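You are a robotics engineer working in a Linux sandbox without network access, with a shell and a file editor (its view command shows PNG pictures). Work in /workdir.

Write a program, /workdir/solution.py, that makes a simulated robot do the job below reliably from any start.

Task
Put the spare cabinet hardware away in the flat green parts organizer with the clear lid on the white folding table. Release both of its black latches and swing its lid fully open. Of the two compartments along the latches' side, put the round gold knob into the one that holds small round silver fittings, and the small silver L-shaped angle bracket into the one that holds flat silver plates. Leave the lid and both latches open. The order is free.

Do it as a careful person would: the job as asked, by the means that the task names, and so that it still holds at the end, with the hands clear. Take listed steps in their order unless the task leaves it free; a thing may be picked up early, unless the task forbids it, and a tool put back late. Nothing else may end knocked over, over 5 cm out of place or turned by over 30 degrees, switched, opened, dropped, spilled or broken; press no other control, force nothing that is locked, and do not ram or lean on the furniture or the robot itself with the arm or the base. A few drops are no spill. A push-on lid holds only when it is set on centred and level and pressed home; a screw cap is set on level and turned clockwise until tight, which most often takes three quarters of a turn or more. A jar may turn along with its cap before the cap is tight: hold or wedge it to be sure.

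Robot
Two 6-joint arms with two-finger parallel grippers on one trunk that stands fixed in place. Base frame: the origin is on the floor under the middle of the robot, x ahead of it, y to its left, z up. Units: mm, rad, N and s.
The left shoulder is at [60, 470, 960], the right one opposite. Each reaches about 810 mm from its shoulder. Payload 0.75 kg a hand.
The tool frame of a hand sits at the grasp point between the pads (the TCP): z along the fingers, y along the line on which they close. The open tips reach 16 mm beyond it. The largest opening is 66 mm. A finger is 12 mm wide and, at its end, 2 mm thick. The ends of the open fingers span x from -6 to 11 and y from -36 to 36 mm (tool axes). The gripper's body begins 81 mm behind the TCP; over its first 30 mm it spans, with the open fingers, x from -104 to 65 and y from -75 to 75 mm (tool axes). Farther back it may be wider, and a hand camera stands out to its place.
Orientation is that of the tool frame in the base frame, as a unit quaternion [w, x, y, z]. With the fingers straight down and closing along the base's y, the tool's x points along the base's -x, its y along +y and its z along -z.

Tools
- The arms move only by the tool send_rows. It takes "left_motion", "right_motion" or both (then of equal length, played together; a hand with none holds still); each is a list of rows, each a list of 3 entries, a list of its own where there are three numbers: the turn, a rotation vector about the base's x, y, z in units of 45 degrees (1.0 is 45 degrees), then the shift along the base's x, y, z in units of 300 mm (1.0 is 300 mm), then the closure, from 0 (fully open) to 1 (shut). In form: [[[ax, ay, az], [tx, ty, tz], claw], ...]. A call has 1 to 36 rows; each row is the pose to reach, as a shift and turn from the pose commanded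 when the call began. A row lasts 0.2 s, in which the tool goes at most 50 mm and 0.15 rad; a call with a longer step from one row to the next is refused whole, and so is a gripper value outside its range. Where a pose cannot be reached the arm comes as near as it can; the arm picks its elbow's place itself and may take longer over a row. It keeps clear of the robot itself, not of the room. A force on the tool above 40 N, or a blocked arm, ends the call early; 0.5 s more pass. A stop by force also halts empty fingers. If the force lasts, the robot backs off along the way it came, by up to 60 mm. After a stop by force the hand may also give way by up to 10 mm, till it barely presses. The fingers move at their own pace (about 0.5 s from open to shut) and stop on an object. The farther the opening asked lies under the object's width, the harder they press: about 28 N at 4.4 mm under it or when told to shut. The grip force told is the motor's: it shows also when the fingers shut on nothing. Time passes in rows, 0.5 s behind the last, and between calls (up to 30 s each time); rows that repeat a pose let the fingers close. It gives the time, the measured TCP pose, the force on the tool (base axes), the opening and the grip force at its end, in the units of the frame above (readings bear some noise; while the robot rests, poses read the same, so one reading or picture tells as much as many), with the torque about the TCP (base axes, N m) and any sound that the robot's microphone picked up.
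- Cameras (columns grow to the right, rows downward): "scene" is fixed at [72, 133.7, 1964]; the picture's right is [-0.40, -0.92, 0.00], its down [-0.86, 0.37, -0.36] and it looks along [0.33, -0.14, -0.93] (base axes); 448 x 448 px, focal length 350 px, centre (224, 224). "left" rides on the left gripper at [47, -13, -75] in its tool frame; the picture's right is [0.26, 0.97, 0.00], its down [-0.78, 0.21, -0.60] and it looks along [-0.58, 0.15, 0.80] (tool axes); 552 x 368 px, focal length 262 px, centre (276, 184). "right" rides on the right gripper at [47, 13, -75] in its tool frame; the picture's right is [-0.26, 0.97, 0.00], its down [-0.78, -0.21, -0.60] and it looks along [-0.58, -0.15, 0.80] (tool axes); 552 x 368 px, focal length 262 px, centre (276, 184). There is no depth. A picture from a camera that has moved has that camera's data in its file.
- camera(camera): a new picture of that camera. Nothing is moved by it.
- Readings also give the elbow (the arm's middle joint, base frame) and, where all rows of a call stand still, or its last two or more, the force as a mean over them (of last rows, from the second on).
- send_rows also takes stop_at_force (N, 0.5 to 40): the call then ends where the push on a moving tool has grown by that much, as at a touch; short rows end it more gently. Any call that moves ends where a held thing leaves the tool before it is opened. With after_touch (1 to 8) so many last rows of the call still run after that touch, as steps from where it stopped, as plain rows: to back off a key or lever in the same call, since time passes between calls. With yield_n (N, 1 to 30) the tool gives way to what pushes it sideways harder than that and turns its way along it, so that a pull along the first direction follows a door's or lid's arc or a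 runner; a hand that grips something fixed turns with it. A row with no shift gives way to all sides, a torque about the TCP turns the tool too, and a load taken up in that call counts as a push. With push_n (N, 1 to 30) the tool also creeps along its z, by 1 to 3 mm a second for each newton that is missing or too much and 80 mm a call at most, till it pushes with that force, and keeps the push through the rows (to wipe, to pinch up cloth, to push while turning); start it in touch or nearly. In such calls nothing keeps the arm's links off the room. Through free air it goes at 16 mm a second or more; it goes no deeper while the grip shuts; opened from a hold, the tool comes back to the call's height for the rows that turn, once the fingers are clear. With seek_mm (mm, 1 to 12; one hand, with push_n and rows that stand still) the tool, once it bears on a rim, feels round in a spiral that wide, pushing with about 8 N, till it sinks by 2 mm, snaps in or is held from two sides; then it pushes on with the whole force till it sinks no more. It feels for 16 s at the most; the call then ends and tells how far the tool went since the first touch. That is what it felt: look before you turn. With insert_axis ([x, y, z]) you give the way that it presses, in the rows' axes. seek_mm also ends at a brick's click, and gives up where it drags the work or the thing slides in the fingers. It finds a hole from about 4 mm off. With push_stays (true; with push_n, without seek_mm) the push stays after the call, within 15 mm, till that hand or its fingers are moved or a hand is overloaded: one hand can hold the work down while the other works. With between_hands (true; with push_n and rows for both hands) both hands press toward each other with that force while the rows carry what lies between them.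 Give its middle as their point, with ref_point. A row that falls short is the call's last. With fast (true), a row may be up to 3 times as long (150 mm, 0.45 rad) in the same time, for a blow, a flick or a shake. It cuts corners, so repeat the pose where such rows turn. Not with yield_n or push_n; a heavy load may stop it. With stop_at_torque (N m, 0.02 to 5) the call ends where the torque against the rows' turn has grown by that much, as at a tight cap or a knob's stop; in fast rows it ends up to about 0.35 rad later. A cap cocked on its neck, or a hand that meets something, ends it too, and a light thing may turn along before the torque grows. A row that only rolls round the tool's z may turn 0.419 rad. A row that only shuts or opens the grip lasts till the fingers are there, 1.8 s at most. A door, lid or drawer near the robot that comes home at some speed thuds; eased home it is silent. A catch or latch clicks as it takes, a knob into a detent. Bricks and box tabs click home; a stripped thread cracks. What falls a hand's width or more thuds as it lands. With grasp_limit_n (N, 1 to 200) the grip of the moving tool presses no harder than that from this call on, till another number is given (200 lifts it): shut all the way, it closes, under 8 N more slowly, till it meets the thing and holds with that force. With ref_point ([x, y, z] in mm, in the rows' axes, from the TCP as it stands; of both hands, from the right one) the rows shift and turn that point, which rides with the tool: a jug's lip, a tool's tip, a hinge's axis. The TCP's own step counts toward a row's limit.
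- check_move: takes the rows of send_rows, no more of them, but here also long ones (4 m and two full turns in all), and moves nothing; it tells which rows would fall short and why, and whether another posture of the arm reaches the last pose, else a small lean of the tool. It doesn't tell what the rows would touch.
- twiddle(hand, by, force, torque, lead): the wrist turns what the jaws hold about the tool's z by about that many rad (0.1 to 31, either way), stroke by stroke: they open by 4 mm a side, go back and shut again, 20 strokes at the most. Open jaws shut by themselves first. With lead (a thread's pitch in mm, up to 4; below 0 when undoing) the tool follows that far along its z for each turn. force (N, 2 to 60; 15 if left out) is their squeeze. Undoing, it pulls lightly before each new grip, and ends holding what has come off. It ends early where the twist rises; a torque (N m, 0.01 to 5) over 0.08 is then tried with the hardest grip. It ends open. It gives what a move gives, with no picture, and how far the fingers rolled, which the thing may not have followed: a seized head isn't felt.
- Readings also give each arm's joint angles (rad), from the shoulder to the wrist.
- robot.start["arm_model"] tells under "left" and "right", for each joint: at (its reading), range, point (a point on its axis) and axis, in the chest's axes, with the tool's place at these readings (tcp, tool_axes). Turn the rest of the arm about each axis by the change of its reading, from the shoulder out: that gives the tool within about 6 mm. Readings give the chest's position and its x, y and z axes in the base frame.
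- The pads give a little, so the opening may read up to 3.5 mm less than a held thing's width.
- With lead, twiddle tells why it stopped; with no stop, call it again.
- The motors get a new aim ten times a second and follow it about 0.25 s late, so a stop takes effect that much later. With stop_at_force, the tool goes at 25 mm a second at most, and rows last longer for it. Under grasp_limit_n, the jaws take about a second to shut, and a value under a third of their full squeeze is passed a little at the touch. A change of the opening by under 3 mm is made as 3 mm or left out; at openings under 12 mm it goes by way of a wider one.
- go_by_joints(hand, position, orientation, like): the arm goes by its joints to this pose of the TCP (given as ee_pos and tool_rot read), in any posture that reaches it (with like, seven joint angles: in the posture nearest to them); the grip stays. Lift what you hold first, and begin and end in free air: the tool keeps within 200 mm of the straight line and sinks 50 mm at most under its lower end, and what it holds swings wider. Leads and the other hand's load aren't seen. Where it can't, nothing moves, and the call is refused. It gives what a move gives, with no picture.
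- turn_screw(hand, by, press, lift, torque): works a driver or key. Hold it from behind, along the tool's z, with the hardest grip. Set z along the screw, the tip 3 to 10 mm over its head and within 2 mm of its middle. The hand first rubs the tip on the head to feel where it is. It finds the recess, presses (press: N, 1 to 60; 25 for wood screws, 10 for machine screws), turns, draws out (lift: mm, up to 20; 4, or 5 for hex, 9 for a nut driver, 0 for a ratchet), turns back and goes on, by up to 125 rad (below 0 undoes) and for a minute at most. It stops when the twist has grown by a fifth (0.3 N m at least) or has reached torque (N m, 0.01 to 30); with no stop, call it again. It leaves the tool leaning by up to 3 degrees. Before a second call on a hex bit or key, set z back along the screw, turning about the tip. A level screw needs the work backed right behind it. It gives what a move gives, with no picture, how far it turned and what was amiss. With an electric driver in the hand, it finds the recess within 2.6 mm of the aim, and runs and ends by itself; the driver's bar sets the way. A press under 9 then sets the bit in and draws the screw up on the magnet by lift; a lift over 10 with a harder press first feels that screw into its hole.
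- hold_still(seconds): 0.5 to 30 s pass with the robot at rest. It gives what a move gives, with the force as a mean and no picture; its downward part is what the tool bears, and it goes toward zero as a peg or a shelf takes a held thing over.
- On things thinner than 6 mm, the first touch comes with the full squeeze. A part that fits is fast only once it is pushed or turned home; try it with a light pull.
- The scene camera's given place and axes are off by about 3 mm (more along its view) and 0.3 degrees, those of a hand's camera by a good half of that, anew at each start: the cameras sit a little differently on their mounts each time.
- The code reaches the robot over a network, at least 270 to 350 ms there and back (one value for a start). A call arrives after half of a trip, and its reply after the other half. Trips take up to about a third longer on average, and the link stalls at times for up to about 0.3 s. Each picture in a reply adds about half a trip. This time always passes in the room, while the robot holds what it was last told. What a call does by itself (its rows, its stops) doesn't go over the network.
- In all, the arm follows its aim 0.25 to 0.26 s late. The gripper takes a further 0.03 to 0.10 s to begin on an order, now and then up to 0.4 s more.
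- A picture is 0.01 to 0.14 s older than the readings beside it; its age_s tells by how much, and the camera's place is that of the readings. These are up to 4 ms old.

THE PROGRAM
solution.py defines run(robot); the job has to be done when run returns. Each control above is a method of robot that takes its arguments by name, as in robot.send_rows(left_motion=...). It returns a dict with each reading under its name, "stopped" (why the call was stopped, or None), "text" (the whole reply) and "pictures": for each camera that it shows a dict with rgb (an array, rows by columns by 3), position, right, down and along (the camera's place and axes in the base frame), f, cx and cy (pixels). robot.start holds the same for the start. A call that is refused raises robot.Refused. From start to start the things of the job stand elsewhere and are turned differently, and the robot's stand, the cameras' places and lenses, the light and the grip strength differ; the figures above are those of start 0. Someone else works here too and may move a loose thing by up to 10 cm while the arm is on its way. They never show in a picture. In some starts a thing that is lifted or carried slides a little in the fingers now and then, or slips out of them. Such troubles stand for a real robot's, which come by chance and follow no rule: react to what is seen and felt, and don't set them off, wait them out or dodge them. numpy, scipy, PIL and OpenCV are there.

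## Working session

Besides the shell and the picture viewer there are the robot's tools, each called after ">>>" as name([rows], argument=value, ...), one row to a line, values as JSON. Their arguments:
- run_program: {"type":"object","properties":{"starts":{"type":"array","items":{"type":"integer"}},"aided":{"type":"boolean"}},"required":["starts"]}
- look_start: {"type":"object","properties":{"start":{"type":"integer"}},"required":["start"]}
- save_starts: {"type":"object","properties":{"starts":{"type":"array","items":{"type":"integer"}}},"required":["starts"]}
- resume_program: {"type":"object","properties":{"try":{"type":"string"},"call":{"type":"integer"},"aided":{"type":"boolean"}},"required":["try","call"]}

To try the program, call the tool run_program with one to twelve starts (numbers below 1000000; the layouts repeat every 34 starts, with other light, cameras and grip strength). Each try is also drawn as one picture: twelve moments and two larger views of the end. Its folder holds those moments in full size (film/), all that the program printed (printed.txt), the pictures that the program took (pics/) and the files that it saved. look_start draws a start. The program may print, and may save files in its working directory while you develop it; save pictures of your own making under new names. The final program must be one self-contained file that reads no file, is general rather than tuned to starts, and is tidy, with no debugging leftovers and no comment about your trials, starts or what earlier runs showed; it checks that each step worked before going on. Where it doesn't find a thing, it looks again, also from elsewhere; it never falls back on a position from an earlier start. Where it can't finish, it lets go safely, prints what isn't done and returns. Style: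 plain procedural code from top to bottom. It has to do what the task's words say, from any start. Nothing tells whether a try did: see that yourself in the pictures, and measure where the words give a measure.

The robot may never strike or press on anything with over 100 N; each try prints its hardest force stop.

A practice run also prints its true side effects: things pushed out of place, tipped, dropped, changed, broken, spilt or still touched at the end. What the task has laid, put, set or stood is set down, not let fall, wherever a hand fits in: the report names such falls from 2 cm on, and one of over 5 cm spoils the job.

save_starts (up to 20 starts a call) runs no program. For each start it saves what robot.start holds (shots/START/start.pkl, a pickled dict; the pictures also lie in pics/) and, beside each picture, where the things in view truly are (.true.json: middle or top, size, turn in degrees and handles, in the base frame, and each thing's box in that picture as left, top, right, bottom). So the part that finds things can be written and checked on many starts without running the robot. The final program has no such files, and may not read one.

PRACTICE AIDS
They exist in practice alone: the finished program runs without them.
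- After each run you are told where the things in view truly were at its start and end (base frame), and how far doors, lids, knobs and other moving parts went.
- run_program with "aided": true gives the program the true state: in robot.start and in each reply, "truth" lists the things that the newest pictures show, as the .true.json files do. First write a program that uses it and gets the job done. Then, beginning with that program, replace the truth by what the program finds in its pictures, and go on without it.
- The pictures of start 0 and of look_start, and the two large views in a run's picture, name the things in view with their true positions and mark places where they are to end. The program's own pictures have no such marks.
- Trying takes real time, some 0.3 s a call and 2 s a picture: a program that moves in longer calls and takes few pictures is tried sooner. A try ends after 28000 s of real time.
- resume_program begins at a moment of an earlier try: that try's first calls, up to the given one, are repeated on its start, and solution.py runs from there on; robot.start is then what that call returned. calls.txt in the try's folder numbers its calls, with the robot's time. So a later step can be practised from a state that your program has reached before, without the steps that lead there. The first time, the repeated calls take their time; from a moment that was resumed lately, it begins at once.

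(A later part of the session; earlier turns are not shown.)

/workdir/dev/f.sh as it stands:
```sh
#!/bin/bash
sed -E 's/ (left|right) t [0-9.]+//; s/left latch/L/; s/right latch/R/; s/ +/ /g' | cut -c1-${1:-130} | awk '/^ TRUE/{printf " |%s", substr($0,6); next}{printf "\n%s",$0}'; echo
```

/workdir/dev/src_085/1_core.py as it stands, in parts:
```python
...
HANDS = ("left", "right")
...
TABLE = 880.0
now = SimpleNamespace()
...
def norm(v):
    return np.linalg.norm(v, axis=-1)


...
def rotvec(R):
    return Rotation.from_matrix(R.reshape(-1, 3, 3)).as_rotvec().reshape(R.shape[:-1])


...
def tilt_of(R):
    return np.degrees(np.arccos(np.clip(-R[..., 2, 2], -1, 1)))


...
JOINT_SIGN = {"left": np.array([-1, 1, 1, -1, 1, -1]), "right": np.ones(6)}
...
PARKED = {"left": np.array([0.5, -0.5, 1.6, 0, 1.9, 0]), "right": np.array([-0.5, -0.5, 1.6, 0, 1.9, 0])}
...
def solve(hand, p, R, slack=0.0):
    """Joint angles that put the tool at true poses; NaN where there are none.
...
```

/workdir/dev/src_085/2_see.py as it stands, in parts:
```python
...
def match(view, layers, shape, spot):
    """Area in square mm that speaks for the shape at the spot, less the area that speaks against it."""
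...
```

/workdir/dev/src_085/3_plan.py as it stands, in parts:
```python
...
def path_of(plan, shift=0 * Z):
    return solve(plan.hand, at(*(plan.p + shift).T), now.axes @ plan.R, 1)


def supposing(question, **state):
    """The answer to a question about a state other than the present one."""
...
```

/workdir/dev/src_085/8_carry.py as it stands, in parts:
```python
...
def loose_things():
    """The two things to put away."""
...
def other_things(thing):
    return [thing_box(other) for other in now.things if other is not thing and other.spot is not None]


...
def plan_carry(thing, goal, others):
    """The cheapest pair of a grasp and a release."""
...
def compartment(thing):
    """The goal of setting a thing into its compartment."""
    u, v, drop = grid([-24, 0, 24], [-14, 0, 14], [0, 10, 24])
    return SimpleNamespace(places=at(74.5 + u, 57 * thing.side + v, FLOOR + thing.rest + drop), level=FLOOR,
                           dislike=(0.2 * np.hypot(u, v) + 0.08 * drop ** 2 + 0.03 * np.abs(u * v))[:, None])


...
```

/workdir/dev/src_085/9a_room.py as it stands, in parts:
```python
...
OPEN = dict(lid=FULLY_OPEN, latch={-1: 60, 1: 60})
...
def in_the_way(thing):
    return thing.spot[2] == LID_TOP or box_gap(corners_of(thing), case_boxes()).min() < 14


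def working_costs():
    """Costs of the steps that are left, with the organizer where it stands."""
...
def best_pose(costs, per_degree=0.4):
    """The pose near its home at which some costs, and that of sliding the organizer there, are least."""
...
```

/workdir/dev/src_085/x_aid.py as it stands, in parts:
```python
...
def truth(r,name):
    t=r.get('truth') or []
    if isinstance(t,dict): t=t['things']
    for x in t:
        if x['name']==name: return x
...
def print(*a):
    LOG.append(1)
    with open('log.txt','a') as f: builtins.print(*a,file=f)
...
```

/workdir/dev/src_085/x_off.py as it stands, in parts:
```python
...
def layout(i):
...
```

>>> run_program(starts=[4088,4083,4103,4105,4107,4109,4110,4111,4112,4113], aided=true)

```text
start 4088: the program ran to its end; ended at 549 s after 291 calls; force stops 0; side effects: none; picture: runs/087_start4088/film.png
truly, at the start (base frame, mm): organizer left latch middle [402.0, -182.0, 957.0], turned to 0.0 degrees (shut 0.0, open 60.0); organizer right latch middle [529.0, -206.0, 957.0], turned to 0.0 degrees (shut 0.0, open 60.0); organizer lid middle [494.0, -39.0, 970.0], turned to -0.0 degrees (shut 0.0, open 105.0); brass cabinet knob middle [385.0, 214.0, 893.0], turned -7.0 degrees; organizer's front right compartment top [537.0, -122.0, 884.0], turned -9.0 degrees; angle bracket middle [331.0, 214.0, 900.0], turned -58.0 degrees; organizer's front left compartment top [425.0, -101.0, 884.0], turned -9.0 degrees; green parts cup middle [370.0, 460.0, 935.0], turned -90.0 degrees; impact driver middle [430.0, -300.0, 1018.0], turned 10.0 degrees; cam fitting middle [355.0, 475.0, 890.0], turned -95.0 degrees; cam fitting middle [354.0, 446.0, 890.0], turned -88.0 degrees; twist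 drill bit middle [350.0, -470.0, 884.0], turned -90.0 degrees; cam fitting middle [385.0, 475.0, 890.0], turned -93.0 degrees; cam fitting middle [386.0, 444.0, 890.0], turned -93.0 degrees; impact driver chuck middle [509.0, -286.0, 1071.0], turned to 0.0 degrees (shut 0.0, open 360.0); carpenter pencil middle [367.0, 380.0, 883.0], turned 0.0 degrees
truly, at the end (base frame, mm): organizer left latch middle [327.0, -140.0, 941.0], turned to 60.0 degrees (shut 0.0, open 60.0); organizer right latch middle [438.0, -209.0, 941.0], turned to 60.0 degrees (shut 0.0, open 60.0); organizer lid middle [596.0, 168.0, 1105.0], turned to 105.0 degrees (shut 0.0, open 105.0); brass cabinet knob middle [502.0, -117.0, 897.0], turned -37.0 degrees; organizer's front right compartment top [490.0, -110.0, 884.0], turned -30.0 degrees; angle bracket middle [389.0, -50.0, 910.0], turned -127.0 degrees; organizer's front left compartment top [393.0, -50.0, 884.0], turned -30.0 degrees; green parts cup middle [370.0, 460.0, 935.0], turned -90.0 degrees; twist drill bit middle [350.0, -470.0, 884.0], turned -90.0 degrees; impact driver middle [430.0, -300.0, 1018.0], turned 10.0 degrees; plinth clip pack middle [450.0, 590.0, 896.0], turned 0.0 degrees; carpenter pencil middle [367.0, 380.0, 883.0], turned 0.0 degrees; impact driver chuck middle [509.0, -286.0, 1071.0], turned to 0.0 degrees (shut 0.0, open 360.0); water bottle middle [600.0, -490.0, 1001.0], turned -90.0 degrees; cup hinge middle [400.0, 300.0, 888.0], turned -30.0 degrees; impact driver battery middle [435.0, -299.0, 908.0], turned 10.0 degrees
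truly, parts that move: organizer left latch turns from 0 (shut) to 60 (open) degrees: 0 at the start, 0 to 60 on the way, 60 at the end; organizer right latch turns from 0 (shut) to 60 (open) degrees: 0 at the start, 0 to 60 on the way, 60 at the end; organizer lid turns from 0 (shut) to 105 (open) degrees: -0 at the start, -0 to 105 on the way, 105 at the end; impact driver chuck turns from 0 (shut) to 360 (open) degrees: 0 at the start, 0 to 0 on the way, 0 at the end; impact driver battery release catch turns from 0 (shut) to 14 (open) degrees: -0 at the start, -0 to -0 on the way, -0 at the end; impact driver direction switch slides from 0 (shut) to 7 (open) mm: 0 at the start, 0 to 0 on the way, 0 at the end; impact driver trigger slides from 0 (shut) to 8 (open) mm: -0 at the start, -0 to -0 on the way, -0 at the end
cpu 131 t 542

start 4083: the program ran to its end; ended at 752 s after 388 calls; force stops 0; side effects: none; picture: runs/087_start4083/film.png
truly, at the start (base frame, mm): organizer left latch middle [600.0, -196.0, 957.0], turned to 0.0 degrees (shut 0.0, open 60.0); organizer right latch middle [518.0, -96.0, 957.0], turned to 0.0 degrees (shut 0.0, open 60.0); organizer lid middle [437.0, -246.0, 970.0], turned to -0.0 degrees (shut 0.0, open 105.0); brass cabinet knob middle [444.0, 15.0, 893.0], turned -28.0 degrees; organizer's front right compartment top [458.0, -155.0, 884.0], turned 131.0 degrees; angle bracket middle [345.0, 3.0, 900.0], turned -180.0 degrees; impact driver middle [430.0, -500.0, 1018.0], turned 10.0 degrees; impact driver chuck middle [509.0, -486.0, 1071.0], turned to 0.0 degrees (shut 0.0, open 360.0); impact driver battery middle [435.0, -499.0, 908.0], turned 10.0 degrees; door damper middle [390.0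, -364.0, 891.0], turned 131.0 degrees; plinth clip pack middle [450.0, 390.0, 896.0], turned 0.0 degrees; impact driver battery release catch middle [494.0, -489.0, 908.0], turned to -0.0 degrees (shut 0.0, open 14.0); green parts cup middle [370.0, 260.0, 935.0], turned -90.0 degrees; fluted dowel middle [330.0, -291.0, 889.0], turned 134.0 degrees; door damper middle [439.0, -324.0, 891.0], turned 133.0 degrees; fluted dowel middle [301.0, -254.0, 889.0], turned 127.0 degrees
truly, at the end (base frame, mm): organizer left latch middle [567.0, -82.0, 941.0], turned to 60.0 degrees (shut 0.0, open 60.0); organizer right latch middle [454.0, -17.0, 941.0], turned to 60.0 degrees (shut 0.0, open 60.0); organizer lid middle [309.0, -399.0, 1105.0], turned to 104.7 degrees (shut 0.0, open 105.0); brass cabinet knob middle [409.0, -119.0, 897.0], turned 48.0 degrees; organizer's front right compartment top [406.0, -117.0, 884.0], turned 152.0 degrees; angle bracket middle [506.0, -179.0, 907.0], turned 142.0 degrees; organizer's front left compartment top [504.0, -175.0, 884.0], turned 152.0 degrees; impact driver middle [430.0, -500.0, 1018.0], turned 10.0 degrees; impact driver chuck middle [509.0, -486.0, 1071.0], turned to 0.0 degrees (shut 0.0, open 360.0); twist drill bit middle [350.0, -670.0, 884.0], turned -90.0 degrees; impact driver battery middle [435.0, -499.0, 908.0], turned 10.0 degrees; impact driver battery release catch middle [494.0, -489.0, 908.0], turned to -0.0 degrees (shut 0.0, open 14.0); lid middle [600.0, -690.0, 1120.0], turned -90.0 degrees; door damper middle [419.0, -334.0, 891.0], turned 150.0 degrees; plinth clip pack middle [450.0, 390.0, 896.0], turned 0.0 degrees; fluted dowel middle [335.0, -283.0, 889.0], turned 154.0 degrees
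truly, parts that move: organizer left latch turns from 0 (shut) to 60 (open) degrees: 0 at the start, 0 to 60 on the way, 60 at the end; organizer right latch turns from 0 (shut) to 60 (open) degrees: 0 at the start, 0 to 60 on the way, 60 at the end; organizer lid turns from 0 (shut) to 105 (open) degrees: -0 at the start, -0 to 105 on the way, 104.7 at the end; impact driver chuck turns from 0 (shut) to 360 (open) degrees: 0 at the start, 0 to 0 on the way, 0 at the end; impact driver battery release catch turns from 0 (shut) to 14 (open) degrees: -0 at the start, -0 to -0 on the way, -0 at the end
cpu 137 t 746

start 4103: the program ran to its end; ended at 459 s after 265 calls; force stops 5, the hardest at 44 N; side effects: none; picture: runs/087_start4103/film.png
truly, at the start (base frame, mm): organizer left latch middle [209.0, -91.0, 957.0], turned to 0.0 degrees (shut 0.0, open 60.0); organizer right latch middle [223.0, -220.0, 957.0], turned to 0.0 degrees (shut 0.0, open 60.0); organizer lid middle [373.0, -138.0, 970.0], turned to -0.0 degrees (shut 0.0, open 105.0); brass cabinet knob middle [407.0, 74.0, 893.0], turned -51.0 degrees; organizer's front right compartment top [306.0, -203.0, 884.0], turned -82.0 degrees; angle bracket middle [273.0, 60.0, 900.0], turned -145.0 degrees; organizer's front left compartment top [293.0, -90.0, 884.0], turned -82.0 degrees; impact driver middle [380.0, -450.0, 1018.0], turned 10.0 degrees; impact driver chuck middle [459.0, -436.0, 1071.0], turned to 0.0 degrees (shut 0.0, open 360.0); impact driver battery middle [385.0, -449.0, 908.0], turned 10.0 degrees; green parts cup middle [320.0, 310.0, 935.0], turned -90.0 degrees; plinth clip pack middle [400.0, 440.0, 896.0], turned 0.0 degrees; impact driver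 battery release catch middle [444.0, -439.0, 908.0], turned to -0.0 degrees (shut 0.0, open 14.0); cam fitting middle [305.0, 325.0, 890.0], turned -95.0 degrees; lid middle [550.0, -640.0, 1120.0], turned -90.0 degrees; cam fitting middle [335.0, 325.0, 890.0], turned -93.0 degrees
truly, at the end (base frame, mm): organizer left latch middle [207.0, -68.0, 941.0], turned to 60.0 degrees (shut 0.0, open 60.0); organizer right latch middle [214.0, -198.0, 941.0], turned to 60.0 degrees (shut 0.0, open 60.0); organizer lid middle [614.0, -114.0, 1105.0], turned to 105.0 degrees (shut 0.0, open 105.0); brass cabinet knob middle [330.0, -174.0, 898.0], turned 94.0 degrees; organizer's front right compartment top [325.0, -185.0, 884.0], turned -85.0 degrees; angle bracket middle [323.0, -68.0, 906.0], turned -161.0 degrees; organizer's front left compartment top [319.0, -71.0, 884.0], turned -85.0 degrees; impact driver middle [380.0, -450.0, 1018.0], turned 10.0 degrees; impact driver trigger middle [413.0, -444.0, 1025.0], slid to -0.0 (shut 0.0, open 8.0); impact driver chuck middle [459.0, -436.0, 1071.0], turned to 0.0 degrees (shut 0.0, open 360.0); twist drill bit middle [300.0, -620.0, 884.0], turned -90.0 degrees; lid middle [550.0, -640.0, 1120.0], turned -90.0 degrees; impact driver battery middle [385.0, -449.0, 908.0], turned 10.0 degrees; plinth clip pack middle [400.0, 440.0, 896.0], turned 0.0 degrees; impact driver battery release catch middle [444.0, -439.0, 908.0], turned to -0.0 degrees (shut 0.0, open 14.0); green parts cup middle [320.0, 310.0, 935.0], turned -90.0 degrees
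truly, parts that move: organizer left latch turns from 0 (shut) to 60 (open) degrees: 0 at the start, 0 to 60 on the way, 60 at the end; organizer right latch turns from 0 (shut) to 60 (open) degrees: 0 at the start, 0 to 60 on the way, 60 at the end; organizer lid turns from 0 (shut) to 105 (open) degrees: -0 at the start, -0 to 105 on the way, 105 at the end; impact driver chuck turns from 0 (shut) to 360 (open) degrees: 0 at the start, 0 to 0 on the way, 0 at the end; impact driver battery release catch turns from 0 (shut) to 14 (open) degrees: -0 at the start, -0 to -0 on the way, -0 at the end; impact driver trigger slides from 0 (shut) to 8 (open) mm: -0 at the start, -0 to -0 on the way, -0 at the end; impact driver direction switch slides from 0 (shut) to 7 (open) mm: 0 at the start, 0 to 0 on the way, 0 at the end
Setback: the right arm is stopped on its way.
cpu 103 t 454

start 4105: the program ran to its end; ended at 357 s after 232 calls; force stops 0; side effects: none; picture: runs/087_start4105/film.png
truly, at the start (base frame, mm): organizer left latch middle [233.0, -51.0, 957.0], turned to 0.0 degrees (shut 0.0, open 60.0); organizer right latch middle [231.0, -181.0, 957.0], turned to 0.0 degrees (shut 0.0, open 60.0); organizer lid middle [390.0, -119.0, 970.0], turned to -0.0 degrees (shut 0.0, open 105.0); brass cabinet knob middle [405.0, 52.0, 893.0], turned -142.0 degrees; organizer's front right compartment top [315.0, -175.0, 884.0], turned -89.0 degrees; angle bracket middle [312.0, 73.0, 900.0], turned 115.0 degrees; impact driver middle [380.0, -450.0, 1018.0], turned 10.0 degrees; impact driver chuck middle [459.0, -436.0, 1071.0], turned to 0.0 degrees (shut 0.0, open 360.0); impact driver battery middle [385.0, -449.0, 908.0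], turned 10.0 degrees; plinth clip pack middle [400.0, 440.0, 896.0], turned 0.0 degrees; green parts cup middle [320.0, 310.0, 935.0], turned -90.0 degrees; lid middle [550.0, -640.0, 1120.0], turned -90.0 degrees; cam fitting middle [305.0, 325.0, 890.0], turned -95.0 degrees; cam fitting middle [335.0, 325.0, 890.0], turned -93.0 degrees; twist drill bit middle [300.0, -620.0, 884.0], turned -90.0 degrees; cam fitting middle [304.0, 296.0, 890.0], turned -88.0 degrees
truly, at the end (base frame, mm): organizer left latch middle [220.0, -56.0, 941.0], turned to 60.0 degrees (shut 0.0, open 60.0); organizer right latch middle [221.0, -186.0, 941.0], turned to 60.0 degrees (shut 0.0, open 60.0); organizer lid middle [624.0, -120.0, 1105.0], turned to 105.0 degrees (shut 0.0, open 105.0); brass cabinet knob middle [337.0, -176.0, 897.0], turned 6.0 degrees; organizer's front right compartment top [332.0, -178.0, 884.0], turned -88.0 degrees; angle bracket middle [330.0, -68.0, 907.0], turned -165.0 degrees; organizer's front left compartment top [332.0, -64.0, 884.0], turned -88.0 degrees; impact driver middle [380.0, -450.0, 1018.0], turned 10.0 degrees; impact driver chuck middle [459.0, -436.0, 1071.0], turned to 0.0 degrees (shut 0.0, open 360.0); twist drill bit middle [300.0, -620.0, 884.0], turned -90.0 degrees; lid middle [550.0, -640.0, 1120.0], turned -90.0 degrees; impact driver battery middle [385.0, -449.0, 908.0], turned 10.0 degrees; plinth clip pack middle [400.0, 440.0, 896.0], turned 0.0 degrees; water bottle middle [550.0, -640.0, 1001.0], turned -90.0 degrees; green parts cup middle [320.0, 310.0, 935.0], turned -90.0 degrees
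truly, parts that move: organizer left latch turns from 0 (shut) to 60 (open) degrees: 0 at the start, 0 to 60 on the way, 60 at the end; organizer right latch turns from 0 (shut) to 60 (open) degrees: 0 at the start, 0 to 60 on the way, 60 at the end; organizer lid turns from 0 (shut) to 105 (open) degrees: -0 at the start, -0 to 105 on the way, 105 at the end; impact driver chuck turns from 0 (shut) to 360 (open) degrees: 0 at the start, 0 to 0 on the way, 0 at the end; impact driver direction switch slides from 0 (shut) to 7 (open) mm: 0 at the start, 0 to 0 on the way, 0 at the end; impact driver trigger slides from 0 (shut) to 8 (open) mm: -0 at the start, -0 to -0 on the way, -0 at the end; impact driver battery release catch turns from 0 (shut) to 14 (open) degrees: -0 at the start, -0 to -0 on the way, -0 at the end
cpu 41 t 353

start 4107: the program ran to its end; ended at 599 s after 360 calls; force stops 1, the hardest at 40 N; side effects: none; picture: runs/087_start4107/film.png
truly, at the start (base frame, mm): organizer left latch middle [562.0, 139.0, 957.0], turned to 0.0 degrees (shut 0.0, open 60.0); organizer right latch middle [432.0, 138.0, 957.0], turned to 0.0 degrees (shut 0.0, open 60.0); organizer lid middle [498.0, -19.0, 970.0], turned to -0.0 degrees (shut 0.0, open 105.0); brass cabinet knob middle [546.0, 207.0, 893.0], turned -70.0 degrees; organizer's front right compartment top [441.0, 55.0, 884.0], turned -178.0 degrees; angle bracket middle [475.0, 200.0, 900.0], turned 175.0 degrees; green parts cup middle [470.0, 460.0, 935.0], turned -90.0 degrees; twist drill bit middle [450.0, -470.0, 884.0], turned -90.0 degrees; impact driver middle [530.0, -300.0, 1018.0], turned 10.0 degrees; cam fitting middle [485.0, 475.0, 890.0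], turned -93.0 degrees; cam fitting middle [486.0, 444.0, 890.0], turned -93.0 degrees; carpenter pencil middle [467.0, 380.0, 883.0], turned 0.0 degrees; impact driver chuck middle [609.0, -286.0, 1071.0], turned to 0.0 degrees (shut 0.0, open 360.0); cup hinge middle [500.0, 300.0, 888.0], turned -30.0 degrees; plinth clip pack middle [550.0, 590.0, 896.0], turned 0.0 degrees; impact driver battery middle [535.0, -299.0, 908.0], turned 10.0 degrees
truly, at the end (base frame, mm): organizer left latch middle [503.0, 202.0, 941.0], turned to 60.0 degrees (shut 0.0, open 60.0); organizer right latch middle [377.0, 170.0, 941.0], turned to 60.0 degrees (shut 0.0, open 60.0); organizer lid middle [540.0, -201.0, 1106.0], turned to 103.6 degrees (shut 0.0, open 105.0); brass cabinet knob middle [415.0, 63.0, 897.0], turned -50.0 degrees; organizer's front right compartment top [413.0, 64.0, 884.0], turned -164.0 degrees; angle bracket middle [527.0, 93.0, 906.0], turned -159.0 degrees; organizer's front left compartment top [523.0, 92.0, 884.0], turned -164.0 degrees; green parts cup middle [470.0, 460.0, 935.0], turned -90.0 degrees; twist drill bit middle [450.0, -470.0, 884.0], turned -90.0 degrees; carpenter pencil middle [467.0, 380.0, 883.0], turned 0.0 degrees; impact driver middle [530.0, -300.0, 1018.0], turned 10.0 degrees
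truly, parts that move: organizer left latch turns from 0 (shut) to 60 (open) degrees: 0 at the start, 0 to 60 on the way, 60 at the end; organizer right latch turns from 0 (shut) to 60 (open) degrees: 0 at the start, 0 to 60 on the way, 60 at the end; organizer lid turns from 0 (shut) to 105 (open) degrees: -0 at the start, -0 to 103.6 on the way, 103.6 at the end; impact driver chuck turns from 0 (shut) to 360 (open) degrees: 0 at the start, 0 to 0 on the way, 0 at the end; impact driver battery release catch turns from 0 (shut) to 14 (open) degrees: -0 at the start, -0 to -0 on the way, -0 at the end; impact driver direction switch slides from 0 (shut) to 7 (open) mm: 0 at the start, 0 to 0 on the way, -0 at the end; impact driver trigger slides from 0 (shut) to 8 (open) mm: -0 at the start, -0 to -0 on the way, -0 at the end; open hinge carton front flap turns from 0 (shut) to 120 (open) degrees: 61.9 at the start, 61 to 61.9 on the way, 61 at the end
cpu 93 t 592

start 4109: the program ran to its end; ended at 477 s after 277 calls; force stops 0; side effects: none; picture: runs/087_start4109/film.png
truly, at the start (base frame, mm): organizer left latch middle [438.0, 137.0, 957.0], turned to 0.0 degrees (shut 0.0, open 60.0); organizer right latch middle [314.0, 98.0, 957.0], turned to 0.0 degrees (shut 0.0, open 60.0); organizer lid middle [423.0, -33.0, 970.0], turned to -0.0 degrees (shut 0.0, open 105.0); brass cabinet knob middle [447.0, 219.0, 893.0], turned 145.0 degrees; angle bracket middle [356.0, 211.0, 900.0], turned -71.0 degrees; green parts cup middle [370.0, 460.0, 935.0], turned -90.0 degrees; impact driver middle [430.0, -300.0, 1018.0], turned 10.0 degrees; impact driver trigger middle [463.0, -294.0, 1025.0], slid to -0.0 (shut 0.0, open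 8.0); cam fitting middle [355.0, 475.0, 890.0], turned -95.0 degrees; cam fitting middle [354.0, 446.0, 890.0], turned -88.0 degrees; twist drill bit middle [350.0, -470.0, 884.0], turned -90.0 degrees; cam fitting middle [385.0, 475.0, 890.0], turned -93.0 degrees; cam fitting middle [386.0, 444.0, 890.0], turned -93.0 degrees; impact driver chuck middle [509.0, -286.0, 1071.0], turned to 0.0 degrees (shut 0.0, open 360.0); carpenter pencil middle [367.0, 380.0, 883.0], turned 0.0 degrees; lid middle [600.0, -490.0, 1120.0], turned -90.0 degrees
truly, at the end (base frame, mm): organizer left latch middle [441.0, 184.0, 941.0], turned to 60.0 degrees (shut 0.0, open 60.0); organizer right latch middle [317.0, 145.0, 941.0], turned to 60.0 degrees (shut 0.0, open 60.0); organizer lid middle [499.0, -221.0, 1105.0], turned to 105.0 degrees (shut 0.0, open 105.0); brass cabinet knob middle [365.0, 47.0, 897.0], turned 91.0 degrees; organizer's front right compartment top [358.0, 41.0, 884.0], turned -161.0 degrees; angle bracket middle [461.0, 80.0, 907.0], turned -1.0 degrees; organizer's front left compartment top [467.0, 75.0, 884.0], turned -161.0 degrees; green parts cup middle [370.0, 460.0, 935.0], turned -90.0 degrees; twist drill bit middle [350.0, -470.0, 884.0], turned -90.0 degrees; impact driver middle [430.0, -300.0, 1018.0], turned 10.0 degrees; carpenter pencil middle [367.0, 380.0, 883.0], turned 0.0 degrees; lid middle [600.0, -490.0, 1120.0], turned -90.0 degrees; impact driver trigger middle [463.0, -294.0, 1025.0], slid to -0.0 (shut 0.0, open 8.0); impact driver chuck middle [509.0, -286.0, 1071.0], turned to 0.0 degrees (shut 0.0, open 360.0); water bottle middle [600.0, -490.0, 1001.0], turned -90.0 degrees; cup hinge middle [400.0, 300.0, 888.0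], turned -30.0 degrees
truly, parts that move: organizer left latch turns from 0 (shut) to 60 (open) degrees: 0 at the start, 0 to 60 on the way, 60 at the end; organizer right latch turns from 0 (shut) to 60 (open) degrees: 0 at the start, 0 to 60 on the way, 60 at the end; organizer lid turns from 0 (shut) to 105 (open) degrees: -0 at the start, -0 to 105 on the way, 105 at the end; impact driver trigger slides from 0 (shut) to 8 (open) mm: -0 at the start, -0 to -0 on the way, -0 at the end; impact driver chuck turns from 0 (shut) to 360 (open) degrees: 0 at the start, 0 to 0 on the way, 0 at the end; impact driver direction switch slides from 0 (shut) to 7 (open) mm: 0 at the start, 0 to 0 on the way, 0 at the end; impact driver battery release catch turns from 0 (shut) to 14 (open) degrees: -0 at the start, -0 to -0 on the way, -0 at the end; open hinge carton front flap turns from 0 (shut) to 120 (open) degrees: 61.4 at the start, 61.4 to 61.4 on the way, 61.4 at the end
cpu 98 t 472

start 4110: the program ran to its end; ended at 469 s after 275 calls; force stops 0; side effects: none; picture: runs/087_start4110/film.png
truly, at the start (base frame, mm): organizer left latch middle [524.0, 142.0, 957.0], turned to 0.0 degrees (shut 0.0, open 60.0); organizer right latch middle [396.0, 118.0, 957.0], turned to 0.0 degrees (shut 0.0, open 60.0); organizer lid middle [489.0, -25.0, 970.0], turned to -0.0 degrees (shut 0.0, open 105.0); brass cabinet knob middle [443.0, 210.0, 893.0], turned 14.0 degrees; organizer's front right compartment top [420.0, 37.0, 884.0], turned -167.0 degrees; angle bracket middle [355.0, 224.0, 900.0], turned 107.0 degrees; organizer's front left compartment top [532.0, 58.0, 884.0], turned -167.0 degrees; green parts cup middle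 [370.0, 460.0, 935.0], turned -90.0 degrees; impact driver middle [430.0, -300.0, 1018.0], turned 10.0 degrees; cam fitting middle [355.0, 475.0, 890.0], turned -95.0 degrees; cam fitting middle [354.0, 446.0, 890.0], turned -88.0 degrees; twist drill bit middle [350.0, -470.0, 884.0], turned -90.0 degrees; cam fitting middle [385.0, 475.0, 890.0], turned -93.0 degrees; cam fitting middle [386.0, 444.0, 890.0], turned -93.0 degrees; impact driver chuck middle [509.0, -286.0, 1071.0], turned to 0.0 degrees (shut 0.0, open 360.0); carpenter pencil middle [367.0, 380.0, 883.0], turned 0.0 degrees
truly, at the end (base frame, mm): organizer left latch middle [495.0, 193.0, 941.0], turned to 60.0 degrees (shut 0.0, open 60.0); organizer right latch middle [367.0, 169.0, 941.0], turned to 60.0 degrees (shut 0.0, open 60.0); organizer lid middle [506.0, -214.0, 1106.0], turned to 104.2 degrees (shut 0.0, open 105.0); brass cabinet knob middle [393.0, 61.0, 897.0], turned -122.0 degrees; organizer's front right compartment top [396.0, 61.0, 884.0], turned -167.0 degrees; angle bracket middle [510.0, 85.0, 907.0], turned -121.0 degrees; organizer's front left compartment top [508.0, 82.0, 884.0], turned -167.0 degrees; green parts cup middle [370.0, 460.0, 935.0], turned -90.0 degrees; twist drill bit middle [350.0, -470.0, 884.0], turned -90.0 degrees; plinth clip pack middle [450.0, 590.0, 896.0], turned 0.0 degrees; impact driver middle [430.0, -300.0, 1018.0], turned 10.0 degrees; carpenter pencil middle [367.0, 380.0, 883.0], turned 0.0 degrees; lid middle [600.0, -490.0, 1120.0], turned -90.0 degrees; impact driver chuck middle [509.0, -286.0, 1071.0], turned to 0.0 degrees (shut 0.0, open 360.0); cup hinge middle [400.0, 300.0, 888.0], turned -30.0 degrees; water bottle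 middle [600.0, -490.0, 1001.0], turned -90.0 degrees
truly, parts that move: organizer left latch turns from 0 (shut) to 60 (open) degrees: 0 at the start, 0 to 60 on the way, 60 at the end; organizer right latch turns from 0 (shut) to 60 (open) degrees: 0 at the start, 0 to 60 on the way, 60 at the end; organizer lid turns from 0 (shut) to 105 (open) degrees: -0 at the start, -0 to 104.2 on the way, 104.2 at the end; impact driver chuck turns from 0 (shut) to 360 (open) degrees: 0 at the start, 0 to 0 on the way, 0 at the end; open hinge carton front flap turns from 0 (shut) to 120 (open) degrees: 62 at the start, 61.4 to 62 on the way, 61.4 at the end; impact driver battery release catch turns from 0 (shut) to 14 (open) degrees: -0 at the start, -0 to -0 on the way, -0 at the end; open hinge carton right flap turns from 0 (shut) to 120 (open) degrees: 92 at the start, 92 to 92 on the way, 92 at the end
cpu 86 t 464

start 4111: the program ran to its end; ended at 486 s after 278 calls; force stops 0; side effects: none; picture: runs/087_start4111/film.png
truly, at the start (base frame, mm): organizer left latch middle [578.0, 95.0, 957.0], turned to 0.0 degrees (shut 0.0, open 60.0); organizer right latch middle [449.0, 110.0, 957.0], turned to 0.0 degrees (shut 0.0, open 60.0); organizer lid middle [495.0, -54.0, 970.0], turned to -0.0 degrees (shut 0.0, open 105.0); brass cabinet knob middle [540.0, 213.0, 893.0], turned -149.0 degrees; organizer's front right compartment top [447.0, 26.0, 884.0], turned 175.0 degrees; angle bracket middle [465.0, 208.0, 900.0], turned 131.0 degrees; organizer's front left compartment top [560.0, 13.0, 884.0], turned 175.0 degrees; green parts cup middle [470.0, 460.0, 935.0], turned -90.0 degrees; twist drill bit middle [450.0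, -470.0, 884.0], turned -90.0 degrees; impact driver middle [530.0, -300.0, 1018.0], turned 10.0 degrees; cam fitting middle [485.0, 475.0, 890.0], turned -93.0 degrees; cam fitting middle [486.0, 444.0, 890.0], turned -93.0 degrees; carpenter pencil middle [467.0, 380.0, 883.0], turned 0.0 degrees; impact driver chuck middle [609.0, -286.0, 1071.0], turned to 0.0 degrees (shut 0.0, open 360.0); cup hinge middle [500.0, 300.0, 888.0], turned -30.0 degrees; plinth clip pack middle [550.0, 590.0, 896.0], turned 0.0 degrees
truly, at the end (base frame, mm): organizer left latch middle [514.0, 156.0, 941.0], turned to 60.0 degrees (shut 0.0, open 60.0); organizer right latch middle [384.0, 142.0, 941.0], turned to 60.0 degrees (shut 0.0, open 60.0); organizer lid middle [494.0, -252.0, 1105.0], turned to 104.8 degrees (shut 0.0, open 105.0); brass cabinet knob middle [402.0, 37.0, 897.0], turned -66.0 degrees; organizer's front right compartment top [405.0, 32.0, 884.0], turned -172.0 degrees; angle bracket middle [519.0, 50.0, 909.0], turned -110.0 degrees; organizer's front left compartment top [518.0, 45.0, 884.0], turned -172.0 degrees; twist drill bit middle [450.0, -470.0, 884.0], turned -90.0 degrees; impact driver middle [530.0, -300.0, 1018.0], turned 10.0 degrees; carpenter pencil middle [468.0, 380.0, 883.0], turned 0.0 degrees
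truly, parts that move: organizer left latch turns from 0 (shut) to 60 (open) degrees: 0 at the start, 0 to 60 on the way, 60 at the end; organizer right latch turns from 0 (shut) to 60 (open) degrees: 0 at the start, 0 to 60 on the way, 60 at the end; organizer lid turns from 0 (shut) to 105 (open) degrees: -0 at the start, -0 to 104.8 on the way, 104.8 at the end; impact driver chuck turns from 0 (shut) to 360 (open) degrees: 0 at the start, 0 to 0 on the way, 0 at the end; impact driver battery release catch turns from 0 (shut) to 14 (open) degrees: -0 at the start, -0 to -0 on the way, -0 at the end; open hinge carton front flap turns from 0 (shut) to 120 (open) degrees: 62 at the start, 62 to 62 on the way, 62 at the end; impact driver trigger slides from 0 (shut) to 8 (open) mm: -0 at the start, -0 to -0 on the way, -0 at the end
cpu 107 t 482

start 4112: the program ran to its end; ended at 396 s after 236 calls; force stops 0; side effects: none; picture: runs/087_start4112/film.png
truly, at the start (base frame, mm): organizer left latch middle [495.0, 124.0, 957.0], turned to 0.0 degrees (shut 0.0, open 60.0); organizer right latch middle [365.0, 114.0, 957.0], turned to 0.0 degrees (shut 0.0, open 60.0); organizer lid middle [442.0, -38.0, 970.0], turned to -0.0 degrees (shut 0.0, open 105.0); brass cabinet knob middle [392.0, 200.0, 893.0], turned -106.0 degrees; organizer's front right compartment top [379.0, 32.0, 884.0], turned -174.0 degrees; angle bracket middle [317.0, 217.0, 900.0], turned -116.0 degrees; organizer's front left compartment top [493.0, 40.0, 884.0], turned -174.0 degrees; green parts cup middle [370.0, 460.0, 935.0], turned -90.0 degrees; impact driver middle [430.0, -300.0, 1018.0], turned 10.0 degrees; cam fitting middle [355.0, 475.0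, 890.0], turned -95.0 degrees; cam fitting middle [354.0, 446.0, 890.0], turned -88.0 degrees; twist drill bit middle [350.0, -470.0, 884.0], turned -90.0 degrees; cam fitting middle [385.0, 475.0, 890.0], turned -93.0 degrees; cam fitting middle [386.0, 444.0, 890.0], turned -93.0 degrees; impact driver chuck middle [509.0, -286.0, 1071.0], turned to 0.0 degrees (shut 0.0, open 360.0); carpenter pencil middle [367.0, 380.0, 883.0], turned 0.0 degrees
truly, at the end (base frame, mm): organizer left latch middle [473.0, 164.0, 941.0], turned to 60.0 degrees (shut 0.0, open 60.0); organizer right latch middle [344.0, 152.0, 941.0], turned to 60.0 degrees (shut 0.0, open 60.0); organizer lid middle [444.0, -244.0, 1105.0], turned to 105.0 degrees (shut 0.0, open 105.0); brass cabinet knob middle [356.0, 43.0, 897.0], turned -85.0 degrees; organizer's front right compartment top [362.0, 42.0, 884.0], turned -173.0 degrees; angle bracket middle [471.0, 56.0, 907.0], turned -116.0 degrees; organizer's front left compartment top [475.0, 52.0, 884.0], turned -173.0 degrees; green parts cup middle [370.0, 460.0, 935.0], turned -90.0 degrees; twist drill bit middle [350.0, -470.0, 884.0], turned -90.0 degrees; impact driver middle [430.0, -300.0, 1018.0], turned 10.0 degrees; carpenter pencil middle [367.0, 380.0, 883.0], turned 0.0 degrees; lid middle [600.0, -490.0, 1120.0], turned -90.0 degrees; impact driver chuck middle [509.0, -286.0, 1071.0], turned to 0.0 degrees (shut 0.0, open 360.0); cup hinge middle [400.0, 300.0, 888.0], turned -30.0 degrees; water bottle middle [600.0, -490.0, 1001.0], turned -90.0 degrees; impact driver battery middle [435.0, -299.0, 908.0], turned 10.0 degrees
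truly, parts that move: organizer left latch turns from 0 (shut) to 60 (open) degrees: 0 at the start, 0 to 60 on the way, 60 at the end; organizer right latch turns from 0 (shut) to 60 (open) degrees: 0 at the start, 0 to 60 on the way, 60 at the end; organizer lid turns from 0 (shut) to 105 (open) degrees: -0 at the start, -0 to 105 on the way, 105 at the end; impact driver chuck turns from 0 (shut) to 360 (open) degrees: 0 at the start, 0 to 0 on the way, 0 at the end; impact driver battery release catch turns from 0 (shut) to 14 (open) degrees: -0 at the start, -0 to -0 on the way, -0 at the end
cpu 75 t 392

start 4113: the program ran to its end; ended at 329 s after 219 calls; force stops 0; side effects: none; picture: runs/087_start4113/film.png
truly, at the start (base frame, mm): organizer left latch middle [216.0, -57.0, 957.0], turned to 0.0 degrees (shut 0.0, open 60.0); organizer right latch middle [215.0, -187.0, 957.0], turned to 0.0 degrees (shut 0.0, open 60.0); organizer lid middle [373.0, -123.0, 970.0], turned to -0.0 degrees (shut 0.0, open 105.0); brass cabinet knob middle [360.0, 90.0, 893.0], turned 70.0 degrees; organizer's front right compartment top [299.0, -179.0, 884.0], turned -89.0 degrees; angle bracket middle [297.0, 46.0, 900.0], turned -91.0 degrees; impact driver middle [380.0, -400.0, 1018.0], turned 10.0 degrees; impact driver chuck middle [459.0, -386.0, 1071.0], turned to 0.0 degrees (shut 0.0, open 360.0); green parts cup middle [320.0, 360.0, 935.0], turned -90.0 degrees; impact driver battery middle [385.0, -399.0, 908.0], turned 10.0 degrees; lid middle [550.0, -590.0, 1120.0], turned -90.0 degrees; plinth clip pack middle [400.0, 490.0, 896.0], turned 0.0 degrees; cam fitting middle [305.0, 375.0, 890.0], turned -95.0 degrees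; cam fitting middle [335.0, 375.0, 890.0], turned -93.0 degrees; twist drill bit middle [300.0, -570.0, 884.0], turned -90.0 degrees; cam fitting middle [304.0, 346.0, 890.0], turned -88.0 degrees
truly, at the end (base frame, mm): organizer left latch middle [210.0, -52.0, 941.0], turned to 60.0 degrees (shut 0.0, open 60.0); organizer right latch middle [206.0, -182.0, 941.0], turned to 60.0 degrees (shut 0.0, open 60.0); organizer lid middle [608.0, -130.0, 1107.0], turned to 103.5 degrees (shut 0.0, open 105.0); brass cabinet knob middle [312.0, -174.0, 897.0], turned -154.0 degrees; organizer's front right compartment top [317.0, -178.0, 884.0], turned -90.0 degrees; angle bracket middle [316.0, -61.0, 907.0], turned 0.0 degrees; organizer's front left compartment top [321.0, -64.0, 884.0], turned -90.0 degrees; impact driver direction switch middle [391.0, -402.0, 1039.0], slid to 0.0 (shut 0.0, open 7.0); impact driver middle [380.0, -400.0, 1018.0], turned 10.0 degrees; impact driver chuck middle [459.0, -386.0, 1071.0], turned to 0.0 degrees (shut 0.0, open 360.0); twist drill bit middle [300.0, -570.0, 884.0], turned -90.0 degrees; lid middle [550.0, -590.0, 1120.0], turned -90.0 degrees; green parts cup middle [320.0, 360.0, 935.0], turned -90.0 degrees; plinth clip pack middle [400.0, 490.0, 896.0], turned 0.0 degrees; impact driver battery middle [385.0, -399.0, 908.0], turned 10.0 degrees; water bottle middle [550.0, -590.0, 1001.0], turned -90.0 degrees
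truly, parts that move: organizer left latch turns from 0 (shut) to 60 (open) degrees: 0 at the start, 0 to 60 on the way, 60 at the end; organizer right latch turns from 0 (shut) to 60 (open) degrees: 0 at the start, 0 to 60 on the way, 60 at the end; organizer lid turns from 0 (shut) to 105 (open) degrees: -0 at the start, -0 to 103.5 on the way, 103.5 at the end; impact driver chuck turns from 0 (shut) to 360 (open) degrees: 0 at the start, 0 to 0 on the way, 0 at the end; impact driver direction switch slides from 0 (shut) to 7 (open) mm: 0 at the start, 0 to 0 on the way, 0 at the end; impact driver trigger slides from 0 (shut) to 8 (open) mm: -0 at the start, -0 to -0 on the way, -0 at the end
cpu 44 t 324
```

```bash
cd /workdir; grep -v "^ *File\|~~~\|\^\^" runs/087_start4103/log.txt | dev/f.sh 230 | grep -n -B14 -A8 "stopped" | cut -c1-200 | head -90; grep -n "File" -A1 runs/087_start4103/log.txt | head -30; echo; grep -B3 -A3 "stopped" runs/087_start4107/log.txt | cut -c1-200
```

```text
54- latch -1 60.00
55- above 0.91 [ 0.7 -0.5 -0.1 -0.6]
56- spot knob [409.1 77.7 880. 0.3] 377.94 
57- spot bracket [276. 64. 880. 3.7] 669.05 
58- best pose 35.71 [-11.9 -0.7 0. ] -0.06
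59- delivery knob 43.36
60- delivery bracket 11.61
61- slide left [0. 0. 0.] 0.00
62- lift right 1.24
63- sight right [0.68] [-0.1 0.1 0.2 -0.4 -0.3 0.1 0.1 -0.1 -0.4 -0.4 0.2 0. ]
64- sight right [0.67] [-0.3 0.3 0.3 0. -0.1 0.4 0.2 -0.1 -0.5 -0.3 0.1 0. ]
65-to tab tip [177.5 3.9 980.6] F [3.6, 7.6, -3.0] w 66.0 
66-to tab tip [168.9 3.9 961.9] F [-1.3, 0.7, 8.0] w 66.0 
67-to tab tip [167.6 -4.9 962.1] F [3.4, 14.8, 2.5] w 66.0 
68:to tab tip [162.2 -10. 962.7] F [-1.6, -3.4, 0.8] w 65.3 stopped in row 1 (right hand): the force on the tool passed its limit at 44 N (the readings are from after the stop); the commanded pose is 
69- above 0.87 [ 0.6 0.5 -0.9 -0.7]
70- lid angle 0.00 0.92 0.00 0.92 expected 0.00
71- above 0.87 [ 0.1 -0.2 -0.2 -0.7]
72- angles -1 [0.75, 0.75, 0.76, 0.81, 0.82, 0.81, 0.85, 0.85, 0.86, 0.87]
73- angles 1 [0.93, 0.94, 0.93, 0.89, 0.84, 0.82, 0.84, 0.83, 0.81, 0.8]
74- check latch -1 60.00
75- check latch 1 60.00
76- above 0.86 [-0. -0.1 -0.1 -0.6]
--
111- spot bracket [329. 29.6 880. 2.3] 425.55 tent
112- spot bracket [330.4 19.6 880. 3.7] 489.42 
113- spot bracket [327.4 30.5 880. 2.2] 70.17 tent
114-at thing tip [ 39.2 -150.5 890.9] F [-9.5, 16.5, -3.4] w 27.1 
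115-gripped tip [ 38.9 -150. 891.5] F [-8.9, 14.1, -0.1] w 1.3 
116- sight left [0.71] [ 0.9 0.9 0.5 0.4 0.5 -1.2 0.3 0.1 -0.5 -0.4 -0.1 -0.7]
117-put tip [ 55. -59.6 907. ] F [-13.8, 25.8, -5.1] w 1.3  | L 60 R 56 lid 105 moved [-19.8 -12. ] -2.9
118- spot bracket [312.1 -44.6 884. 1.7] 191.01 
119- spot bracket [314.2 -55.3 884. 3.4] 215.09 tent
120- carry knob right 44.36 32.00 [ 324.1 -181.7 884. 1.6]
121- spot knob [413.7 75.5 880. -0. ] 535.49 
122- spot knob [414.1 76.5 880. 0.8] 524.67 
123-at thing tip [ -38.8 -197.8 885.2] F [17.3, 33.6, 2.1] w 55.8 
124-gripped tip [ -39.7 -197.3 886.2] F [15.6, 32.0, 2.2] w 26.1 
125:travel stopped tip [ -35.9 -193. 927.8] F [-10.0, -22.9, -3.9] w 26.1 stopped in row 4 (right hand): the force on the tool passed its limit at 40 N (the readings are from after the stop); the comm
126:travel stopped tip [ -31.1 -188.9 922.6] F [-12.0, -27.0, -4.4] w 26.1 stopped in row 4 (right hand): the force on the tool passed its limit at 40 N (the readings are from after the stop); the com
127:travel stopped tip [ -32.8 -188.4 947. ] F [-15.2, -30.9, -7.7] w 26.1 stopped in row 3 (right hand): the force on the tool passed its limit at 40 N (the readings are from after the stop); the com
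128:Setback: the right arm is stopped on its way.
129-recent call last):
130- step()
131- put_away(thing)
132- carried = carry(thing, lambda: compartment(thing))
133- if pick(thing, plan.grasp) and put(thing, plan.release):
134- travel(hand, path_of(release)[0])
135: raise Trouble(f"the {hand} arm is stopped on its way")
136:<run_path>.Trouble: the right arm is stopped on its way
137-
138- LOST knob [414.8 75.4 937.4]
139- above 0.91 [0.3 0.1 0.4 0.4]
140- spot knob [412. 60. 880. -0.1] 366.32 
141- carry knob right 29.94 19.91 [ 325.6 -181.9 884. 2.9]
142- spot knob [415.5 59.6 880. 0.4] 530.86 
143- spot knob [414.6 60.9 880. 0.5] 525.39 
144-at thing tip [ -32.2 -184.9 888.2] F [16.0, 24.6, 3.6] w 55.8 
145-gripped tip [ -30.6 -182.8 886.8] F [16.3, 27.1, 5.8] w 27.4 
146:travel stopped tip [ -33. -180.7 936.8] F [-3.2, -6.7, 1.6] w 27.4 stopped in row 4 (right hand): the force on the tool passed its limit at 40 N (the readings are from after the stop); the command
147- sight right [0.97] [ 0.2 0.4 0.1 -0. -0.3 -0.2 0. 0.2 -0.3 -0. -0.3 -0.2]
148-put tip [ 79.9 59.7 898.2] F [-1.5, -1.2, -9.9] w 26.4  | L 60 R 56 lid 105 moved [-19.8 -12. ] -2.9
149- spot knob [ 330.3 -173.4 884. 0.2] 273.96 
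150- above 0.91 [0. 0.1 0.1 0.3]
151- angles -1 [0.78, 0.78, 0.77, 0.81, 0.83, 0.82, 0.86, 0.87, 0.87, 0.87, 0.85, 0.73, 0.75]
152- angles 1 [0.92, 0.93, 0.93, 0.88, 0.87, 0.86, 0.84, 0.87, 0.85, 0.78, 0.69, 0.67, 0.65]
153- check latch -1 60.00
154- sight right [0.59, 0.64, 0.67] [ 0. -0.2 -0.1 -0. 0.2 0.1 -0. -0. 0.1 0.2 0.2 0. ]
143:  File "solution.py", line 2312, in run
144-    step()
--
146:  File "solution.py", line 2268, in do_job
147-    put_away(thing)
--
149:  File "solution.py", line 2188, in put_away
150-    carried = carry(thing, lambda: compartment(thing))
151:  File "solution.py", line 1776, in carry
152-    if pick(thing, plan.grasp) and put(thing, plan.release):
--
154:  File "solution.py", line 1723, in put
155-    travel(hand, path_of(release)[0])
--
157:  File "solution.py", line 852, in travel
158-    raise Trouble(f"the {hand} arm is stopped on its way")
```

```bash
cd /workdir && cat dev/all.py dev/p36.py; grep -h " carry " runs/0[6-8]*/log.txt | awk '{printf "%s %d\n",$2,$5+0.5}' | sort | uniq -c | sort -k2,2 -k3,3n | awk '{printf "%s:%s×%s  ",$2,$3,$1}'; echo; grep -c "stopped" runs/0[6-8]*/log.txt | grep -v ":0" | tr '\n' ' '; sed -n '100,135p' src/3_plan.py
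```

```text
import glob,time
exec(''.join(open(f).read() for f in sorted(glob.glob('/workdir/src/[0-9]*.py'))+['/workdir/src/x_aid.py','/workdir/src/x_off.py']))
import sys
exec(open('/workdir/dev/all.py').read())
note=lambda *a:None
new_gap=swing_gap
for i in map(int,sys.argv[1:]):
    r=layout(i); now.things=loose_things(); now.home=now.origin,now.axes; now.firmness=1; now.random=np.random.default_rng(0)
    now.loaded={h:None for h in HANDS}
    now.reading=dict(now.reading)
    for h in HANDS: now.reading[h+'_joint angles']=np.insert(PARKED[h]*JOINT_SIGN[h],2,0).tolist()
    k,b=now.things
    for t,n in((k,'brass cabinet knob'),(b,'angle bracket')):
        x=truth(r,n); t.spot=np.array((x['centre'][:2] if x else [300,300])+[TABLE,np.radians(x['yaw']) if x else 0])
    k.side,b.side=1,-1
    out=[]
    for swing_gap in (lambda:lid_gap(FULLY_OPEN),new_gap):
        o,A=best_pose(working_costs)
        out.append('%s %4.0f cost %5.1f full %5.1f sweep %5.1f'%(np.round((o-now.home[0])@now.home[1])[:2],np.degrees(rotvec(A@now.home[1].T)[2]),supposing(lambda:sum(working_costs()),origin=o,axes=A),supposing(lambda:lid_gap(105),origin=o,axes=A),supposing(new_gap,origin=o,axes=A)))
        if supposing(new_gap,origin=o,axes=A)>=min(22,supposing(lambda:lid_gap(105),origin=o,axes=A)): break
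    print(i,' || '.join(out),flush=True)
bracket:0×19  bracket:8×33  bracket:12×1  bracket:14×3  bracket:16×47  bracket:20×8  bracket:21×1  bracket:24×12  bracket:27×3  bracket:32×5  knob:0×24  knob:8×22  knob:10×1  knob:14×3  knob:16×9  knob:20×14  knob:24×26  knob:27×1  knob:32×8  knob:34×2  knob:40×1  
runs/065_start2101/log.txt:1 runs/069_start4104/log.txt:1 runs/070_start4081/log.txt:2 runs/073_start4088/log.txt:1 runs/085_start4082/log.txt:2 runs/085_start4083/log.txt:2 runs/085_start4088/log.txt:7 runs/086_start4088/log.txt:1 runs/087_start4103/log.txt:8 

def all_boxes():
    """What a travelling arm keeps clear of; an open lid may have sunk back a little."""
    return neighbour_boxes() + organizer_boxes() + (lid_boxes(now.lid - 5) if now.lid > 80 else [])


def strain(q):
    """Cost of a posture: a nearly straight arm reads large false forces."""
    return 40 * np.maximum(0.85 - q[..., 2], 0)


def variety(misses, count):
    """Random costs, so that a step that has missed is planned differently the next time."""
    return 15 * misses * now.random.random(count)


def on_tip(point, R):
    """Tool position that puts the lowest corner of the shut fingertips at a point."""
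    sink = 4.5 * np.abs(R[..., 2, 0]) + 2 * np.abs(R[..., 2, 1])
    return point - apply(R, TIP) + sink[..., None] * Z


def plan_of(hand, cost, p, R, **more):
    """A plan whose tool poses are kept in the organizer's frame, so that they follow it."""
    return SimpleNamespace(hand=hand, cost=cost, p=(p - now.origin) @ now.axes, R=now.axes.T @ R, **more)


def path_of(plan, shift=0 * Z):
    return solve(plan.hand, at(*(plan.p + shift).T), now.axes @ plan.R, 1)


def supposing(question, **state):
    """The answer to a question about a state other than the present one."""
    kept = {name: getattr(now, name) for name in state}
    vars(now).update(state)
```

```bash
cd /workdir && python - <<'EOF'
import re,glob,numpy as np
rows=[]
for f in sorted(glob.glob('runs/0[4-8]*/log.txt')):
    last=''
    for l in open(f):
        if ' carry ' in l: last=' '.join(l.split()[1:5])
        m=re.match(r'(\S.*?) (left|right) t ([\d.]+) tip .* F \[(.*?)\]',l)
        if m:
            F=np.array(eval('['+m[4]+']'))
            rows.append((np.linalg.norm(F[:2]),f[5:-8],m[1],m[2],last,'STOP' if 'stopped' in l else ''))
import collections
for tag in ('at thing','gripped','put','to tab','swung','drag','dragged','in','pried'):
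    v=np.array([r[0] for r in rows if r[2].split(' ')[0]==tag.split(' ')[0] and r[2].startswith(tag)])
    print(tag,len(v),np.percentile(v,[50,90,97,100]).round(0))
for r in sorted([r for r in rows if r[2] in('at thing','gripped','put')],reverse=True)[:24]: print('%.0f'%r[0],*r[1:])
EOF
```

```text
at thing 350 [13. 26. 30. 38.]
gripped 350 [ 9. 20. 27. 36.]
put 302 [11. 25. 27. 33.]
to tab 649 [15. 23. 27. 35.]
swung 127 [14. 23. 26. 31.]
drag 455 [13. 19. 21. 25.]
dragged 455 [19. 25. 27. 29.]
in 303 [ 7. 22. 24. 28.]
pried 303 [22. 25. 26. 28.]
38 087_start4103 at thing right knob right 44.36 32.00 
37 043_start47 at thing right knob right 34.96 24 
36 087_start4103 gripped right knob right 44.36 32.00 
33 069_start4101 put left bracket left 26.98 26.67 
32 068_start2073 at thing right knob right 47.04 26.67 
32 054_start2063 at thing right knob right 33.29 32.00 
32 068_start3081 put left bracket left 28.49 32.00 
32 085_start4093 at thing right knob right 32.63 32.00 
32 087_start4103 gripped right knob right 29.94 19.91 
32 054_start2063 gripped right knob right 33.29 32.00 
31 085_start4083 at thing right knob right 32.17 19.91 
31 085_start4100 at thing right knob right 22.91 24.00 
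31 041_start20 at thing right knob right 29.02 32 
30 068_start3063 at thing right knob right 37.84 19.91 
30 052_start1091 at thing right bracket right 25.58 19.91 
30 048_start37 at thing right knob right 27.85 24 
30 087_start4113 at thing right knob right 27.00 19.91 
30 052_start1057 at thing right knob right 17.87 24.00 
30 085_start4095 at thing right knob right 33.36 40.00 
30 070_start4082 at thing right knob right 25.56 32.00 
30 043_start37 at thing right bracket right 22.32 0 
30 065_start2099 put left bracket left 11.17 16.00 
29 065_start2077 gripped right bracket right 12.62 24.00 
29 069_start1023 gripped right knob right 23.38 19.91 
```

```bash
cd /workdir && cat > dev/p37.py <<'EOF'
import sys
exec(open('/workdir/dev/all.py').read())
note=lambda *a:None
old=strain
def steep(q): return old(q)+150*np.maximum(0.75-q[...,2],0)
for i in map(int,sys.argv[1:]):
    r=layout(i); now.things=loose_things(); now.home=now.origin,now.axes; now.firmness=1; now.random=np.random.default_rng(0)
    now.loaded={h:None for h in HANDS}
    now.reading=dict(now.reading)
    for h in HANDS: now.reading[h+'_joint angles']=np.insert(PARKED[h]*JOINT_SIGN[h],2,0).tolist()
    k,b=now.things
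    for t,n in((k,'brass cabinet knob'),(b,'angle bracket')):
        x=truth(r,n); t.spot=np.array((x['centre'][:2] if x else [300,300])+[TABLE,np.radians(x['yaw']) if x else 0])
    k.side,b.side=1,-1
    out=[]
    for strain in (old,steep):
        o,A=best_pose(working_costs)
        s='%s %4.0f c%4.0f'%(np.round((o-now.home[0])@now.home[1])[:2].astype(int),np.degrees(rotvec(A@now.home[1].T)[2]),supposing(lambda:sum(working_costs()),origin=o,axes=A))
        for t in (k,b):
            def qn():
                if in_the_way(t): return ' | way'
                p=plan_carry(t,compartment(t),other_things(t))
                if p is None: return ' | none'
                return ' | %s c%3.0f t%2.0f g%.2f r%.2f'%(p.hand[0],p.cost,tilt_of(p.grasp.R),solve(p.hand,p.grasp.p,p.grasp.R)[:,2].min(),path_of(p.release)[:,2].min())
            s+=supposing(qn,origin=o,axes=A,**OPEN)
        out.append(s)
    builtins.print(i,out[0]+('' if out[0]==out[1] else '\n   >'+out[1]),flush=True)
EOF
export OMP_NUM_THREADS=1; (python dev/p37.py $(seq 0 2 33) > dev/a0.txt 2>&1 &  python dev/p37.py $(seq 1 2 33) > dev/a1.txt 2>&1; wait); cat dev/a0.txt dev/a1.txt
```

```text
Still running in the background as job /tmp/bash_jobs.1000/13dd82c80a0d (pid 16202).
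```

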